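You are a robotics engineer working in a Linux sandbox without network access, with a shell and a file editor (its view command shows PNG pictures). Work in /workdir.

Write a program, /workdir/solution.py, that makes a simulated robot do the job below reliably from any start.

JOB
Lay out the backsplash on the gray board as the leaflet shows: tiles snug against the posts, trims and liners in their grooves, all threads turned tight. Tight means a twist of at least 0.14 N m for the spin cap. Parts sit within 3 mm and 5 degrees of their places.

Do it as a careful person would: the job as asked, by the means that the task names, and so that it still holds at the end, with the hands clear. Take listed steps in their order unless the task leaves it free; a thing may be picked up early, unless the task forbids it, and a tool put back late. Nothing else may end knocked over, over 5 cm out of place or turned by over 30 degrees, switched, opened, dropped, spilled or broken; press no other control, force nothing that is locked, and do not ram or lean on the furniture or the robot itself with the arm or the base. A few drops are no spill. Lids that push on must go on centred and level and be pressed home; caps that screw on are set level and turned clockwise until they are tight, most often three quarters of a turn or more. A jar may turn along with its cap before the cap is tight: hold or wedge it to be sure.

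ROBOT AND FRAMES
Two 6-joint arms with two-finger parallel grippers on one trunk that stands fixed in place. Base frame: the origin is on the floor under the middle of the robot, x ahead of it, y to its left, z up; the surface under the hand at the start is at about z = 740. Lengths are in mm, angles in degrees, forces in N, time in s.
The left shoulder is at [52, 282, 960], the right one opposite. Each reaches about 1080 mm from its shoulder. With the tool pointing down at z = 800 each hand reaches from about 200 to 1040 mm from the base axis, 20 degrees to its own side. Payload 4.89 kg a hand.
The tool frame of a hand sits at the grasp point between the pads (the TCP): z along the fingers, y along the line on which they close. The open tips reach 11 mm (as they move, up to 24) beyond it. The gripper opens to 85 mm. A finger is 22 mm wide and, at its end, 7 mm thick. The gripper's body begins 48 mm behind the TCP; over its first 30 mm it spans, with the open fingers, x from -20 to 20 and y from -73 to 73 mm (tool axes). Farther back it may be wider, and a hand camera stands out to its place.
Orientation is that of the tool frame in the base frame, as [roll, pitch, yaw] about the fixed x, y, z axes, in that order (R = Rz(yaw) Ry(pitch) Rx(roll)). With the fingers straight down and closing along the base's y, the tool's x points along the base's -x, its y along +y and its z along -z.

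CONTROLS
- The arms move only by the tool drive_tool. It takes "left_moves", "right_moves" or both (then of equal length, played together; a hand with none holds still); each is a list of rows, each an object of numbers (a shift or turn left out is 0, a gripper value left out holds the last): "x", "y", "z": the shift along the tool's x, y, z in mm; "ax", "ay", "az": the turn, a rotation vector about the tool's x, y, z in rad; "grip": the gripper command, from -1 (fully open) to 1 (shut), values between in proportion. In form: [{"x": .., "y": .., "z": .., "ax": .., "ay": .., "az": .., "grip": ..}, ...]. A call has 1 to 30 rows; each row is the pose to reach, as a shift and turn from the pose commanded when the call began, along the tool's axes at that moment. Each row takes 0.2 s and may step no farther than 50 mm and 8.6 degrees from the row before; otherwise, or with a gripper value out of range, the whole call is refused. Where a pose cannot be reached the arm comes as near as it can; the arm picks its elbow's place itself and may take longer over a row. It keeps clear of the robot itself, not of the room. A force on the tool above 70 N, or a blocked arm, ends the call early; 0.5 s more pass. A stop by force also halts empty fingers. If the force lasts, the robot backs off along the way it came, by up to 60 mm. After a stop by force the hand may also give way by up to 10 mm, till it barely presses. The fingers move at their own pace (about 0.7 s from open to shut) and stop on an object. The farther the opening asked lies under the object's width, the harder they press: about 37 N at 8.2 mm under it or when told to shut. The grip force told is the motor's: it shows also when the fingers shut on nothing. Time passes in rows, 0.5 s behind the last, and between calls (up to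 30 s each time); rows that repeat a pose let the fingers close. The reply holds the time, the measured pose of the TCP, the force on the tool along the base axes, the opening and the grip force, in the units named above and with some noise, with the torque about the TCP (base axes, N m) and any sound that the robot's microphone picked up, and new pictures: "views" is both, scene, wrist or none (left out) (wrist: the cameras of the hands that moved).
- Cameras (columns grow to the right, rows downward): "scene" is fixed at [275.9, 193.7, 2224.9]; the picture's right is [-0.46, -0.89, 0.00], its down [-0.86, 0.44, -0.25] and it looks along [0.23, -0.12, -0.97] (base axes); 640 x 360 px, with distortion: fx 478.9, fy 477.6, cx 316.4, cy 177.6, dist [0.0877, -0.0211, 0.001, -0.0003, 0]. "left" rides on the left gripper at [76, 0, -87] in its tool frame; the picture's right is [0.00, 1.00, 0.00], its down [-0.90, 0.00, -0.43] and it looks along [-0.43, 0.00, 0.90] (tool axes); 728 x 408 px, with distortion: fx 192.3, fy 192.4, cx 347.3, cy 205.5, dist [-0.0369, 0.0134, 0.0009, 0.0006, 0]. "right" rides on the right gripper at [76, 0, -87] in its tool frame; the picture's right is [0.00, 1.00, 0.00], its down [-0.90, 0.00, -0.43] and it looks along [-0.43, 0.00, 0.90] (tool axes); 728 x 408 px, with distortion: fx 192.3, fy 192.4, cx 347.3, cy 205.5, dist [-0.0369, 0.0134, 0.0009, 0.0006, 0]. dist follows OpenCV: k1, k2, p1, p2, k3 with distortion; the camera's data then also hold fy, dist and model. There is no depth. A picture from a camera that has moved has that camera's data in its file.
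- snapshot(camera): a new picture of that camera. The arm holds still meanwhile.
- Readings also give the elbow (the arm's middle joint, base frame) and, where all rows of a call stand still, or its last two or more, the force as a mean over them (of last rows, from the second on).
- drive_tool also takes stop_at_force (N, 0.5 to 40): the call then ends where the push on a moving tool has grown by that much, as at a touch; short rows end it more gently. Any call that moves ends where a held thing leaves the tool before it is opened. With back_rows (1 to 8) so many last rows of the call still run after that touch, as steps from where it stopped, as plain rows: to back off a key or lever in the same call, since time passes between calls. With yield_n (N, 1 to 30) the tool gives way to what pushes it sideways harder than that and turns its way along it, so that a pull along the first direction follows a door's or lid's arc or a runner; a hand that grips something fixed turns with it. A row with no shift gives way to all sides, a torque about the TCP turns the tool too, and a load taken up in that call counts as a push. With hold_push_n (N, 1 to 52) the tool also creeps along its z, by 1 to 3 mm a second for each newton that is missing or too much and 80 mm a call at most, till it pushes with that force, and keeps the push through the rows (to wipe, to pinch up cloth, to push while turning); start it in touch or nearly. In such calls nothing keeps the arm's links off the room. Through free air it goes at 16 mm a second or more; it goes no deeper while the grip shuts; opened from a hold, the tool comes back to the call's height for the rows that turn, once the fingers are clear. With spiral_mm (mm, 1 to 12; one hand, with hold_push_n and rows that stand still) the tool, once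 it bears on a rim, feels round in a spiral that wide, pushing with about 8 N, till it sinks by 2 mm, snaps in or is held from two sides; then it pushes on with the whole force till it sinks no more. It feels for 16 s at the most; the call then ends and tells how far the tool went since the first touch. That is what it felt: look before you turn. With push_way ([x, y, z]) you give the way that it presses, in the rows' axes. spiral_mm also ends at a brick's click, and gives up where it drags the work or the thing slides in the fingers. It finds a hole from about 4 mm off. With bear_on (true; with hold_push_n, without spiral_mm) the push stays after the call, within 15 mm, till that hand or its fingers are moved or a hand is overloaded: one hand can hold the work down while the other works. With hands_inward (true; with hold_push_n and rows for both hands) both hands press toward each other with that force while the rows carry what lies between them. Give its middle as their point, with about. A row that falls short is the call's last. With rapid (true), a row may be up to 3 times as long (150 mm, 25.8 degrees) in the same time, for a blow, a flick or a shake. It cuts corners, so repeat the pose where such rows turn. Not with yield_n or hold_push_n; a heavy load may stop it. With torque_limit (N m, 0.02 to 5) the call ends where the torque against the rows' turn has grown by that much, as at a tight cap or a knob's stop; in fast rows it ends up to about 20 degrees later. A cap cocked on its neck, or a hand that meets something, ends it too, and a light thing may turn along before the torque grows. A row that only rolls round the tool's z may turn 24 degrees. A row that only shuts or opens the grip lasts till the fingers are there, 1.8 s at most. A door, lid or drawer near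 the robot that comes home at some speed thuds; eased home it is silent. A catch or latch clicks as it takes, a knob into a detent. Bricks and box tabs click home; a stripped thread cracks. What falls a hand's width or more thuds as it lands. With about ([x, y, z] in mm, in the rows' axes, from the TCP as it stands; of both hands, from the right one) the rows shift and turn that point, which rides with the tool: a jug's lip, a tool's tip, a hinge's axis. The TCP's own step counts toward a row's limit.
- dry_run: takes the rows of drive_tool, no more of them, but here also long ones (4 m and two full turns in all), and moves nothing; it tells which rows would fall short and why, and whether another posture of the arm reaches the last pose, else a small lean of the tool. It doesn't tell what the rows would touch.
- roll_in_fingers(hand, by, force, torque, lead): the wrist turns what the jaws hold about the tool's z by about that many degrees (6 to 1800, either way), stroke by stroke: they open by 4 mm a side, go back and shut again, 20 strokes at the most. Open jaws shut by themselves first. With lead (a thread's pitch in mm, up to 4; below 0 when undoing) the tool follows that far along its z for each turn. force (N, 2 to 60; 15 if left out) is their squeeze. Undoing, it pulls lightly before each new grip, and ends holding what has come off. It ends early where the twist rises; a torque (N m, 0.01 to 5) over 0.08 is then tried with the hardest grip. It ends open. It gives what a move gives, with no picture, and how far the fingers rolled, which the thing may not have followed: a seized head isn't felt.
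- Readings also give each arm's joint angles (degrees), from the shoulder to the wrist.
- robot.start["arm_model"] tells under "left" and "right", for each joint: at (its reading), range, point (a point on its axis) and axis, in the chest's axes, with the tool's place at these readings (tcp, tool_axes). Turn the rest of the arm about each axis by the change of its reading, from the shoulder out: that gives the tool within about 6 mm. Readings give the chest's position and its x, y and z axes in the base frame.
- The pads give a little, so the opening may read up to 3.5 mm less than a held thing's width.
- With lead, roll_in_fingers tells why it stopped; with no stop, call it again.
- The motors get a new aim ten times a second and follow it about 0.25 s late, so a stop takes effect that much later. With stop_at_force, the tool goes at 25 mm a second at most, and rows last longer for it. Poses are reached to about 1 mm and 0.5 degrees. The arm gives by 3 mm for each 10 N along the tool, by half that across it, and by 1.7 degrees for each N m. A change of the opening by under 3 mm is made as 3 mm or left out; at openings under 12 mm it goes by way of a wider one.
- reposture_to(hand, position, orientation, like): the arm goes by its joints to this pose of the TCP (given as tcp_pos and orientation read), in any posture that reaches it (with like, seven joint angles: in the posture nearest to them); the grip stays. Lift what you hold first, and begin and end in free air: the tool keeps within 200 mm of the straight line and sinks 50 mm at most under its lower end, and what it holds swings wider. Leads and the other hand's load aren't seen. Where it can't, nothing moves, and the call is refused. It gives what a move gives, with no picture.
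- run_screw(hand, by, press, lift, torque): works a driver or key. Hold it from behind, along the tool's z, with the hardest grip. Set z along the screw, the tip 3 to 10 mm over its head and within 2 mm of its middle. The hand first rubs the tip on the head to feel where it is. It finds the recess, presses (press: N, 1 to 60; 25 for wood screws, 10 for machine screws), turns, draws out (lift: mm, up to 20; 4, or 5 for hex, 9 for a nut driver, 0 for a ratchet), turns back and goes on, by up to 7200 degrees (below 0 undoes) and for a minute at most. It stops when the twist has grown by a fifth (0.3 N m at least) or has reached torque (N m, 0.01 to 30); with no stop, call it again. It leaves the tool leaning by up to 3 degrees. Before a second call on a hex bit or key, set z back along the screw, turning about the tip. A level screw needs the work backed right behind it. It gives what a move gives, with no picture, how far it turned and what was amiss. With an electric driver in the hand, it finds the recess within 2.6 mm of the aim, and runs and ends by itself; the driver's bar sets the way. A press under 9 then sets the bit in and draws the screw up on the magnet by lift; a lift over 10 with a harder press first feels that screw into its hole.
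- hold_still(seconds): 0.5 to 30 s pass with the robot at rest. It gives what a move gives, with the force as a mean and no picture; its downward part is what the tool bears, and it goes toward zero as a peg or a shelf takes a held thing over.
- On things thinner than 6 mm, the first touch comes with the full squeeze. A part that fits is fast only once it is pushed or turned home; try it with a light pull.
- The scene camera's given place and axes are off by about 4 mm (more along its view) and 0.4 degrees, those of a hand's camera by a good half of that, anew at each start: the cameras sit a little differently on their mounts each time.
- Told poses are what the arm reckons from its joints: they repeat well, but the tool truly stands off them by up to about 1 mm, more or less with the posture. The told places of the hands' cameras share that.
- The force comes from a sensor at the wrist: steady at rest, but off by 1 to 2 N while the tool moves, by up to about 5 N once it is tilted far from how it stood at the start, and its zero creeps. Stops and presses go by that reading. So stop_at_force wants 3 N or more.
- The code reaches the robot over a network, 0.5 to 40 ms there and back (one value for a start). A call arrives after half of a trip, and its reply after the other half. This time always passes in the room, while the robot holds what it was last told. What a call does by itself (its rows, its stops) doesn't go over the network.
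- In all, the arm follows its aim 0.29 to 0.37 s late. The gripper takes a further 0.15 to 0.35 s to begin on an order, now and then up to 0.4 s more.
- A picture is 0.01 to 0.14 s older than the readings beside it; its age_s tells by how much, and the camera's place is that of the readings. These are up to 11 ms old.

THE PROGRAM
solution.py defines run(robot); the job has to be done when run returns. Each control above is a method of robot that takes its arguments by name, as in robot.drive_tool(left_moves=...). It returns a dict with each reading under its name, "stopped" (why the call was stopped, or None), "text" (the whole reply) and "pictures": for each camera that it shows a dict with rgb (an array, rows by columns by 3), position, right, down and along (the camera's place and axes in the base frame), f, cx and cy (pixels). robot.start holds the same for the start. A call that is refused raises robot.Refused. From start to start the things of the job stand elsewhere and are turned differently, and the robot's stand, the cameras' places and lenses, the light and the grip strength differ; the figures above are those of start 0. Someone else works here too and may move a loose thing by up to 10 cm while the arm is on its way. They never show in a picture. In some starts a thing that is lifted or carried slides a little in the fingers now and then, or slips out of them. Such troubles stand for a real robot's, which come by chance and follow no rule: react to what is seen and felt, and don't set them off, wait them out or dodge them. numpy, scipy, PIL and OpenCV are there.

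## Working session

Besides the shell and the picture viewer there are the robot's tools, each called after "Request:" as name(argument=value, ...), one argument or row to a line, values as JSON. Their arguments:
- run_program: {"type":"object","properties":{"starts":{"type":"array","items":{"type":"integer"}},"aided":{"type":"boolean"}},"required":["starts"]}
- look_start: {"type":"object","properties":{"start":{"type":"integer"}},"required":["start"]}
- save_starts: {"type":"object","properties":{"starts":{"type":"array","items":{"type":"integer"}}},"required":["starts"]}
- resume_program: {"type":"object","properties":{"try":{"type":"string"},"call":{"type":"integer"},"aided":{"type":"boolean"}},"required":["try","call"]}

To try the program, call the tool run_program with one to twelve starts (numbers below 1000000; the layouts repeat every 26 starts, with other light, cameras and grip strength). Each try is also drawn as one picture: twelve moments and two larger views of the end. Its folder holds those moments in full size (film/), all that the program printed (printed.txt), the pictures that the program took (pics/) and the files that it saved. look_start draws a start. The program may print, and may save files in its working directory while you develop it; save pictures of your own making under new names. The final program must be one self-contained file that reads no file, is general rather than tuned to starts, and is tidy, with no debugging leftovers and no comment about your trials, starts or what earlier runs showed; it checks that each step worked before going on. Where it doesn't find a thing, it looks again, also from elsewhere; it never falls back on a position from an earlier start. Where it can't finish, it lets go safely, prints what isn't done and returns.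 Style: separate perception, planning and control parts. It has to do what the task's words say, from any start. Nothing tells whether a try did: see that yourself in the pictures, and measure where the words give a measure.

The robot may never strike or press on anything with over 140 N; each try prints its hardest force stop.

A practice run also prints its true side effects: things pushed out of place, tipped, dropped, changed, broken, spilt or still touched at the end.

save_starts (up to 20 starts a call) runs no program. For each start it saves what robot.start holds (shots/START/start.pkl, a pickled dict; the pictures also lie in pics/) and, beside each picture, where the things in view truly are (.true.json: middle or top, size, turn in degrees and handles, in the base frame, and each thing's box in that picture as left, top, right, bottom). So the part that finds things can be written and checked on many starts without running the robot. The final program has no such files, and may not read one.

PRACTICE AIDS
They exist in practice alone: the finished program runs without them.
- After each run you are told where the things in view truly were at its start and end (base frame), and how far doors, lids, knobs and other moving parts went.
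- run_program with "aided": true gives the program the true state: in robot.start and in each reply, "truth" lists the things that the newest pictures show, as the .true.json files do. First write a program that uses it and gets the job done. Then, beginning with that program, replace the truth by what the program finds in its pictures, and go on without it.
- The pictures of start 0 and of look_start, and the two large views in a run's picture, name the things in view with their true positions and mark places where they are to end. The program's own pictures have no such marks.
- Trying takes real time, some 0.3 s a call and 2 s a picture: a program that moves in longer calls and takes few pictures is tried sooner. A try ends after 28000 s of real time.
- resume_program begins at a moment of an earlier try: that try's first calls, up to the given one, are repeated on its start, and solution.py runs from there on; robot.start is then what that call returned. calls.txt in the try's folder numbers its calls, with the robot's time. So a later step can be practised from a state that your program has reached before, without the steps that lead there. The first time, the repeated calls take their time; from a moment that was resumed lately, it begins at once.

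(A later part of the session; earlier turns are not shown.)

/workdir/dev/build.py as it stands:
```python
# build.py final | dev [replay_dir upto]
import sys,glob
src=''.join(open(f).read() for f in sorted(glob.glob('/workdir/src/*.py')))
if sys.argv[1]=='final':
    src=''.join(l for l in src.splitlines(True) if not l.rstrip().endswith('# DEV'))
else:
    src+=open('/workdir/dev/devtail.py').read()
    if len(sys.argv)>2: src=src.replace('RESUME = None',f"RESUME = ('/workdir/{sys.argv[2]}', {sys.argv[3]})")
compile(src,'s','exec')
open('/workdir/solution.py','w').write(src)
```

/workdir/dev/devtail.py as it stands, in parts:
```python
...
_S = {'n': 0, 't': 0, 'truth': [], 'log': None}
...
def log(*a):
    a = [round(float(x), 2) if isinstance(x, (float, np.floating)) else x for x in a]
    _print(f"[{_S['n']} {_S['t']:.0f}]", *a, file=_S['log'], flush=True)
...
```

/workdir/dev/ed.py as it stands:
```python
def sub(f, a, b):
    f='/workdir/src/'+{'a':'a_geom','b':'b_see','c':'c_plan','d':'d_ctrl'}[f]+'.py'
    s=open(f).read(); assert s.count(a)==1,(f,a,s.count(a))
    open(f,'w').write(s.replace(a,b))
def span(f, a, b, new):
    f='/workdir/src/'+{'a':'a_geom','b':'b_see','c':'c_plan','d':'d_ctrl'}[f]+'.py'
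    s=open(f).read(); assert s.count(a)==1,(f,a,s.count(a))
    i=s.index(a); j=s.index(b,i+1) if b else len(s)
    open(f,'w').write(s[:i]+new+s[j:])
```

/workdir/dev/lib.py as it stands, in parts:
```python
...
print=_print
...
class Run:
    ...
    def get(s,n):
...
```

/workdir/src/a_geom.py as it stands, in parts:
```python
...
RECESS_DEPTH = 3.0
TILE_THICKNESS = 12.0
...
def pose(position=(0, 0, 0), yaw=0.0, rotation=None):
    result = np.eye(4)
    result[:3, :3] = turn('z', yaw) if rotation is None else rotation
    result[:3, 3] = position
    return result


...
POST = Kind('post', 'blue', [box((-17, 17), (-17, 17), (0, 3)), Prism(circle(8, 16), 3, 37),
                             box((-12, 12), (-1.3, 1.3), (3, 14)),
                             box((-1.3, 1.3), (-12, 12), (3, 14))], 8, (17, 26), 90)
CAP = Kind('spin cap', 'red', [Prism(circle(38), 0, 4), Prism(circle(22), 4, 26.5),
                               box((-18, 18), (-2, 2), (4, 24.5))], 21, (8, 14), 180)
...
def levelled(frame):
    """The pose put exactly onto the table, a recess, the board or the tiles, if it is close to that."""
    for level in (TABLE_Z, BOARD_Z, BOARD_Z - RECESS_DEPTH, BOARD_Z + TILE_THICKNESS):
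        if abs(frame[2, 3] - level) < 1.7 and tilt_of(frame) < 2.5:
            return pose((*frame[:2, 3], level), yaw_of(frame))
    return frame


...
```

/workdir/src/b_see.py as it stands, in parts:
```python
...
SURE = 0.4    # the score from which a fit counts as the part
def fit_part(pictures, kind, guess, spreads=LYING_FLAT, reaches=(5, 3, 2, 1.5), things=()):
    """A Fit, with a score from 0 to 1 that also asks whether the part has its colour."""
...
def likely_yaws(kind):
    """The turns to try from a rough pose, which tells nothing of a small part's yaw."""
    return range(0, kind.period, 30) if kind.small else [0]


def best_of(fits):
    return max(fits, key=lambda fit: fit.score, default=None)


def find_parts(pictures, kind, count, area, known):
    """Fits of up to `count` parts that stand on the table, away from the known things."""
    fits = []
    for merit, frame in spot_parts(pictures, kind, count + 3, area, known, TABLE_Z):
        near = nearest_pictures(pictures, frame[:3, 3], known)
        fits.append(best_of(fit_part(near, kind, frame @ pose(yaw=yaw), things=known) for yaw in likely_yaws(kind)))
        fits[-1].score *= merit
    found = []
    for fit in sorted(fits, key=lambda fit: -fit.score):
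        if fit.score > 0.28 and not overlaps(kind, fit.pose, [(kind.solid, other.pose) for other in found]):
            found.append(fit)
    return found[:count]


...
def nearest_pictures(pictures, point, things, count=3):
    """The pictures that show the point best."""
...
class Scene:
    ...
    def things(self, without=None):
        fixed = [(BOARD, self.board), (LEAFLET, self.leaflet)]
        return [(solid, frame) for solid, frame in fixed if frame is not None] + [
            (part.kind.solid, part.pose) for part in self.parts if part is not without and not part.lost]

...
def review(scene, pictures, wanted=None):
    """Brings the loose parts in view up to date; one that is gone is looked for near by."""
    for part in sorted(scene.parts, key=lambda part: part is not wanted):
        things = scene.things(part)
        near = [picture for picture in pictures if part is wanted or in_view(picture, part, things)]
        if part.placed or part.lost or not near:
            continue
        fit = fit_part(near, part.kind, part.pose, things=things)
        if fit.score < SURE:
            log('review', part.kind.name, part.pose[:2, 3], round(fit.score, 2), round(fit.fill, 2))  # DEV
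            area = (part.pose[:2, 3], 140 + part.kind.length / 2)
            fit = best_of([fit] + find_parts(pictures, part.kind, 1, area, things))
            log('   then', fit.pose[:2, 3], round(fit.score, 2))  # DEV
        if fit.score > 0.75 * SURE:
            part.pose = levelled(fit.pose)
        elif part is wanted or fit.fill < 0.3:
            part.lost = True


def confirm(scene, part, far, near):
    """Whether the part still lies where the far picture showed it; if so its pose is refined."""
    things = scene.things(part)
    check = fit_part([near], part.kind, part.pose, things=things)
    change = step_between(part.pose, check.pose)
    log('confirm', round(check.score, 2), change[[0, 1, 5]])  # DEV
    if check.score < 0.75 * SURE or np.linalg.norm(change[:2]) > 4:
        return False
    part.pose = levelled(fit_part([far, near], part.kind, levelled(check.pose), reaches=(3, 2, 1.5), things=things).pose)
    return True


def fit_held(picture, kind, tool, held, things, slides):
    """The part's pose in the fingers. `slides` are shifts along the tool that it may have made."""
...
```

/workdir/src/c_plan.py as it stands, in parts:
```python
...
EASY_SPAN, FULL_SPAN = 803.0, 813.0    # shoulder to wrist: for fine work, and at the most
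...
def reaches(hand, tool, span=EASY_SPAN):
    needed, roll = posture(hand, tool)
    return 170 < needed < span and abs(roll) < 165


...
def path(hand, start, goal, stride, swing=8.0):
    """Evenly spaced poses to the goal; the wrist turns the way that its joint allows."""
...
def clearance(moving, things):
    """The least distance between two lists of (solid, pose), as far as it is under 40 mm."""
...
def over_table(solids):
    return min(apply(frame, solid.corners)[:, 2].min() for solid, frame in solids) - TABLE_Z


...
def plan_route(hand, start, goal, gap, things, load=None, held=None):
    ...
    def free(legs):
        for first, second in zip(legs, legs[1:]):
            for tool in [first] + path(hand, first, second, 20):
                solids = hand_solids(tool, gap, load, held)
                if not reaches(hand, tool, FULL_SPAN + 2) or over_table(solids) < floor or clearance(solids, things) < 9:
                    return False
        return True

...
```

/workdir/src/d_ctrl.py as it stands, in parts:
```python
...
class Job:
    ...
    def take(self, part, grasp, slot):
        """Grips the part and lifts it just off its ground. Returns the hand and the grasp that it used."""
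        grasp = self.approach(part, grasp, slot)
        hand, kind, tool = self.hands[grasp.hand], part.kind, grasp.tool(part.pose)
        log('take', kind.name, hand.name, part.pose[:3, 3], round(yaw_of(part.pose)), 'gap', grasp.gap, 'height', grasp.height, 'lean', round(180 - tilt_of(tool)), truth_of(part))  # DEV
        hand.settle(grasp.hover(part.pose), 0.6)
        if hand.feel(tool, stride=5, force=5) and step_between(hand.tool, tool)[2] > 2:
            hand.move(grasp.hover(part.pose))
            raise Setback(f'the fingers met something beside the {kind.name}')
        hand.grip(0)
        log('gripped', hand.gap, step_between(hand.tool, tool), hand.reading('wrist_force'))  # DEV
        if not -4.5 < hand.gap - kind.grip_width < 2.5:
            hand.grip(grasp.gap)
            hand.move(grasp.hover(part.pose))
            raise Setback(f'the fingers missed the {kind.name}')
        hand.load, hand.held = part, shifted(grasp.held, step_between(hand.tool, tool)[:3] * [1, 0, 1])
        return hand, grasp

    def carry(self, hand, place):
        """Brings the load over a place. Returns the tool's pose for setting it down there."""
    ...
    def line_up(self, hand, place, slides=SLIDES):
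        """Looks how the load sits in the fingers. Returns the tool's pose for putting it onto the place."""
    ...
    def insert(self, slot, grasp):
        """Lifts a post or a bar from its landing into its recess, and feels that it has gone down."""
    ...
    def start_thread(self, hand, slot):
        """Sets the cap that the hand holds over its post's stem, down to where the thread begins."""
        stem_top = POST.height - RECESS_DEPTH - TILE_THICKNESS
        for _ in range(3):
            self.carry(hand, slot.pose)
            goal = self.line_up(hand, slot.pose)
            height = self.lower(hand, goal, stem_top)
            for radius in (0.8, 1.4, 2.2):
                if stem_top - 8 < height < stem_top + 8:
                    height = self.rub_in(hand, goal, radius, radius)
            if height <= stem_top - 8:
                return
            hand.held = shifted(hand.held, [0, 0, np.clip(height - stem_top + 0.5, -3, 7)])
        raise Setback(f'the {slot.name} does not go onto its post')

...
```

```bash
cd /workdir && grep -h "TEXT" runs/017_*/log.txt | sed 's/^[^]]*]//' | sed 's/[0-9.]\+/N/g' | sort | uniq -c | sort -rn | head; cat > dev/t15.py <<'EOF'
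from lib import *
import re
for d in sorted(glob.glob(f'runs/{sys.argv[1]}_*')):
    R=Run(d); lines=open(d+'/log.txt').read().split('\n')
    for x in lines:
        if 'tight?' in x:
            n=int(x[1:].split()[0]); s=''
            for k in range(n-3,n+3):
                name,kw,r=R.rec[k]; h='left' if 'left_moves' in kw else 'right'
                s+=f" | {r[h+'_wrist_torque'][2]:.2f} yaw {r[h+'_orientation'][2]:.0f} {'S' if r['stopped'] else ''}"
            print(d[9:],n,s)
EOF
python3 dev/t15.py 017; ls runs/017_start3; cat runs/017_start3/printed.txt
```

```text
start0 765  | 0.01 yaw -143  | -0.02 yaw 176 S | 0.17 yaw 154 S | 0.50 yaw 153  | 0.15 yaw 154  | 0.01 yaw 154 
start0 895  | 0.03 yaw -151  | -0.17 yaw 173 S | 0.16 yaw 155 S | 0.47 yaw 154  | 0.13 yaw 155  | 0.00 yaw 155 
start0 953  | -0.01 yaw -111  | -0.20 yaw 171 S | 0.13 yaw 154 S | 0.52 yaw 152  | 0.14 yaw 154  | -0.02 yaw 154 
start1 544  | 0.00 yaw -99  | -0.17 yaw -146 S | 0.19 yaw -165 S | 0.61 yaw -166  | 0.23 yaw -165  | 0.00 yaw -165 
start1 598  | -0.01 yaw -107  | -0.19 yaw 173 S | 0.17 yaw 153 S | 0.54 yaw 152  | 0.16 yaw 153  | 0.00 yaw 153 
start1 653  | 0.00 yaw -115  | -0.15 yaw -147 S | 0.21 yaw -165 S | 0.67 yaw -166  | 0.23 yaw -165  | 0.00 yaw -166 
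start10 491  | 0.02 yaw -97  | -0.16 yaw 170 S | 0.16 yaw 152 S | 0.51 yaw 151  | 0.20 yaw 152  | 0.01 yaw 152 
start10 545  | 0.00 yaw -103  | -0.15 yaw 174 S | 0.16 yaw 153 S | 0.48 yaw 152  | 0.13 yaw 153  | 0.00 yaw 153 
start10 616  | -0.01 yaw -111  | -0.17 yaw 171 S | 0.15 yaw 152 S | 0.59 yaw 151  | 0.16 yaw 152  | 0.01 yaw 152 
start11 513  | 0.02 yaw -99  | -0.23 yaw 170 S | 0.18 yaw 155 S | 0.52 yaw 154  | 0.15 yaw 155  | -0.02 yaw 155 
start11 568  | -0.02 yaw -105  | -0.20 yaw -145 S | 0.11 yaw -164 S | 0.52 yaw -165  | 0.13 yaw -164  | -0.02 yaw -164 
start11 644  | -0.01 yaw -112  | -0.21 yaw 172 S | 0.10 yaw 154 S | 0.50 yaw 152  | 0.13 yaw 153  | -0.02 yaw 153 
start2 543  | 0.01 yaw -99  | -0.17 yaw -146 S | 0.23 yaw -164 S | 0.59 yaw -165  | 0.22 yaw -164  | 0.00 yaw -164 
start2 602  | 0.02 yaw -105  | -0.16 yaw 171 S | 0.19 yaw 152 S | 0.50 yaw 151  | 0.14 yaw 152  | 0.01 yaw 152 
start2 685  | 0.00 yaw -112  | 0.00 yaw -141 S | 0.23 yaw -163 S | 0.56 yaw -164  | 0.22 yaw -163  | 0.01 yaw -163 
start3 608  | 0.01 yaw -144  | -0.18 yaw 171 S | 0.21 yaw 151 S | 0.54 yaw 150  | 0.16 yaw 151  | 0.00 yaw 151 
start3 666  | 0.00 yaw -102  | -0.10 yaw 168 S | 0.12 yaw 140 S | 0.39 yaw 139  | 0.09 yaw 140  | -0.01 yaw 140 
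start3 719  | 0.01 yaw -109  | -0.18 yaw 172 S | 0.15 yaw 153 S | 0.51 yaw 152  | 0.16 yaw 153  | 0.00 yaw 153 
start4 490  | 0.03 yaw -95  | -0.17 yaw 170 S | 0.23 yaw 151 S | 0.57 yaw 150  | 0.18 yaw 151  | 0.01 yaw 151 
start4 550  | 0.03 yaw -102  | -0.15 yaw 170 S | 0.26 yaw 150 S | 0.59 yaw 149  | 0.19 yaw 151  | 0.00 yaw 150 
start4 620  | 0.00 yaw -110  | -0.16 yaw 171 S | 0.24 yaw 152 S | 0.63 yaw 151  | 0.18 yaw 153  | 0.01 yaw 152 
start5 531  | -0.04 yaw -99  | -0.14 yaw -138 S | 0.22 yaw -162 S | 0.58 yaw -164  | 0.15 yaw -162  | -0.01 yaw -163 
start5 584  | 0.01 yaw -105  | -0.19 yaw 170 S | 0.15 yaw 153 S | 0.56 yaw 152  | 0.18 yaw 153  | 0.01 yaw 153 
start5 631  | 0.02 yaw -112  | -0.20 yaw 170 S | 0.20 yaw 154 S | 0.57 yaw 152  | 0.19 yaw 154  | 0.02 yaw 154 
start6 615  | 0.01 yaw -143  | -0.16 yaw 175 S | 0.19 yaw 156 S | 0.52 yaw 155  | 0.16 yaw 156  | 0.01 yaw 156 
start6 663  | -0.03 yaw -104  | -0.20 yaw 172 S | 0.19 yaw 153 S | 0.53 yaw 152  | 0.14 yaw 153  | -0.02 yaw 153 
start6 716  | -0.01 yaw -111  | -0.21 yaw 173 S | 0.11 yaw 154 S | 0.52 yaw 152  | 0.14 yaw 154  | -0.03 yaw 154 
start7 498  | -0.02 yaw -102  | -0.02 yaw 159 S | 0.12 yaw 138 S | 0.52 yaw 136  | 0.13 yaw 138  | 0.00 yaw 137 
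start7 552  | 0.00 yaw -108  | -0.02 yaw -145 S | 0.25 yaw -165 S | 0.67 yaw -166  | 0.24 yaw -165  | 0.00 yaw -165 
start7 602  | 0.01 yaw -116  | -0.15 yaw -143 S | 0.24 yaw -163 S | 0.52 yaw -164  | 0.15 yaw -163  | 0.00 yaw -163 
start8 606  | -0.01 yaw -142  | -0.18 yaw 171 S | 0.20 yaw 152 S | 0.65 yaw 151  | 0.24 yaw 152  | -0.02 yaw 151 
start8 657  | 0.01 yaw -105  | 0.01 yaw 174 S | 0.28 yaw 152 S | 0.70 yaw 151  | 0.20 yaw 153  | 0.01 yaw 152 
start8 739  | 0.01 yaw -112  | -0.18 yaw 169 S | 0.15 yaw 151 S | 0.56 yaw 150  | 0.17 yaw 151  | 0.01 yaw 150 
start9 480  | 0.00 yaw -99  | -0.11 yaw 174 S | 0.15 yaw 155 S | 0.50 yaw 154  | 0.16 yaw 155  | 0.01 yaw 154 
start9 537  | 0.00 yaw -105  | 0.00 yaw -141 S | 0.22 yaw -163 S | 0.53 yaw -164  | 0.14 yaw -163  | 0.01 yaw -163 
start9 606  | -0.01 yaw -112  | 0.00 yaw 177 S | 0.11 yaw 154 S | 0.43 yaw 153  | 0.12 yaw 154  | 0.00 yaw 154 
calls.txt
film
film.png
log.txt
looks.pkl
pics
printed.txt
record.pkl
solution.py
states.pkl
[263] front tile 4 (yellow): the yellow tile slipped out of the fingers
[533] left spin cap: the left spin cap does not go onto its post
[623] middle spin cap: the fingers missed the spin cap
[932] Done.
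```

```bash
cd /workdir && cat > /tmp/e.py <<'EOF'
import sys; sys.path.insert(0,'dev')
from ed import *
sub('b',"range(0, kind.period, 30) if kind.small","range(0, kind.period, 22) if kind.small")
sub('b',"""def find_parts(pictures, kind, count, area, known):""",'''def fit_turned(pictures, kind, guess, things):
    """The best Fit of a level part whose yaw is in doubt."""
    return best_of(fit_part(pictures, kind, guess @ pose(yaw=yaw), things=things) for yaw in likely_yaws(kind))


def find_parts(pictures, kind, count, area, known):''')
sub('b',"""        near = nearest_pictures(pictures, frame[:3, 3], known)
        fits.append(best_of(fit_part(near, kind, frame @ pose(yaw=yaw), things=known) for yaw in likely_yaws(kind)))
""","""        fits.append(fit_turned(nearest_pictures(pictures, frame[:3, 3], known), kind, frame, known))
""")
sub('b',"""        fit = fit_part(near, part.kind, part.pose, things=things)
        if fit.score < SURE:""","""        fit = (fit_turned if part is wanted else fit_part)(near, part.kind, part.pose, things=things)
        if fit.score < SURE:""")
sub('b',"""    part.pose = levelled(fit_part([far, near], part.kind, levelled(check.pose), reaches=(3, 2, 1.5), things=things).pose)
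""","""    fit = fit_part([far, near], part.kind, levelled(check.pose), reaches=(3, 2, 1.5), things=things)
    part.pose = levelled(fit.pose)
""")
sub('c',"""                if not reaches(hand, tool, FULL_SPAN + 2) or over_table(solids) < floor or clearance(solids, things) < 9:
""","""                if (not reaches(hand, tool, FULL_SPAN + 2) or over_table(solids) < floor
                        or clearance(solids, things) < 9):
""")
sub('d','''"""Grips the part and lifts it just off its ground. Returns the hand and the grasp that it used."""''','''"""Grips the part where it lies. Returns the hand and the grasp that it used."""''')
sub('d','''        """Sets the cap that the hand holds over its post's stem, down to where the thread begins."""
        stem_top = POST.height - RECESS_DEPTH - TILE_THICKNESS
        for _ in range(3):
            self.carry(hand, slot.pose)
            goal = self.line_up(hand, slot.pose)
''','''        """Sets the cap that the hand holds over its post's stem, down to where the thread begins.

        A cap that lands on top of the stem tells by that how high it sits in the fingers.
        """
        stem_top = POST.height - RECESS_DEPTH - TILE_THICKNESS
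        slides = [(0, 0, z) for z in (-4, 3, 6)]
        for _ in range(3):
            self.carry(hand, slot.pose)
            goal = self.line_up(hand, slot.pose, slides)
''')
sub('d',"""np.clip(height - stem_top + 0.5, -3, 7)])
""","""np.clip(height - stem_top + 0.3, -8, 8)])
            slides = [(x, 0, 0) for x in (-4, 4)]
""")
EOF
python3 /tmp/e.py && python3 dev/build.py dev && python3 dev/lint.py; cat > dev/t16.py <<'EOF'
from lib import *
_S['log']=sys.stdout
for a in sys.argv[1:]:
    r,n=a.split(':');p,sc=Run(r).get(int(n));q=p.load
    h=fit_held(p,CAP,p.tool,p.held,sc.things(q),[(0,0,z) for z in (-4,3,6)]); print(a,h[:3,3])
EOF
python3 dev/t16.py 017_start3:483 017_start8:487 017_start8:673 017_start6:494 017_start0:782 017_start3:562 017_start4:509 017_start2:559
```

```text
unused __getattr__
unused json
unused globTraceback (most recent call last):
  File "/workdir/dev/t16.py", line 2, in <module>
    _S['log']=sys.stdout
    ^^
NameError: name '_S' is not defined. Did you mean: 'S'?
```

```bash
cd /workdir && sed -i 's/^_S\[/S[/' dev/t16.py && python3 dev/t16.py 017_start3:483 017_start8:487 017_start8:673 017_start6:494 017_start0:782 017_start3:562 017_start4:509 017_start2:559
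```

```text
[0 0] fit_held 0.49 11
[0 0]    slid (0, 0, -4) 0.79 18
017_start3:483 [ 0.92 -0.49 28.43]
[0 0] fit_held 0.44 10
[0 0]    slid (0, 0, -4) 0.78 17
017_start8:487 [ 0.12 -0.12 28.88]
[0 0] fit_held 0.63 14
[0 0]    slid (0, 0, -4) 0.93 21
017_start8:673 [ 0.29 -0.06 28.3 ]
[0 0] fit_held 0.33 7
[0 0]    slid (0, 0, -4) 0.79 18
017_start6:494 [ 0.43 -0.66 28.58]
[0 0] fit_held 0.51 11
[0 0]    slid (0, 0, -4) 0.83 18
017_start0:782 [ 0.49 -0.16 28.95]
[0 0] fit_held 0.77 15
017_start3:562 [-0.3   0.31 32.86]
[0 0] fit_held 0.69 15
017_start4:509 [ 0.57 -0.13 32.48]
[0 0] fit_held 0.7 16
017_start2:559 [ 0.06 -0.16 32.6 ]
```

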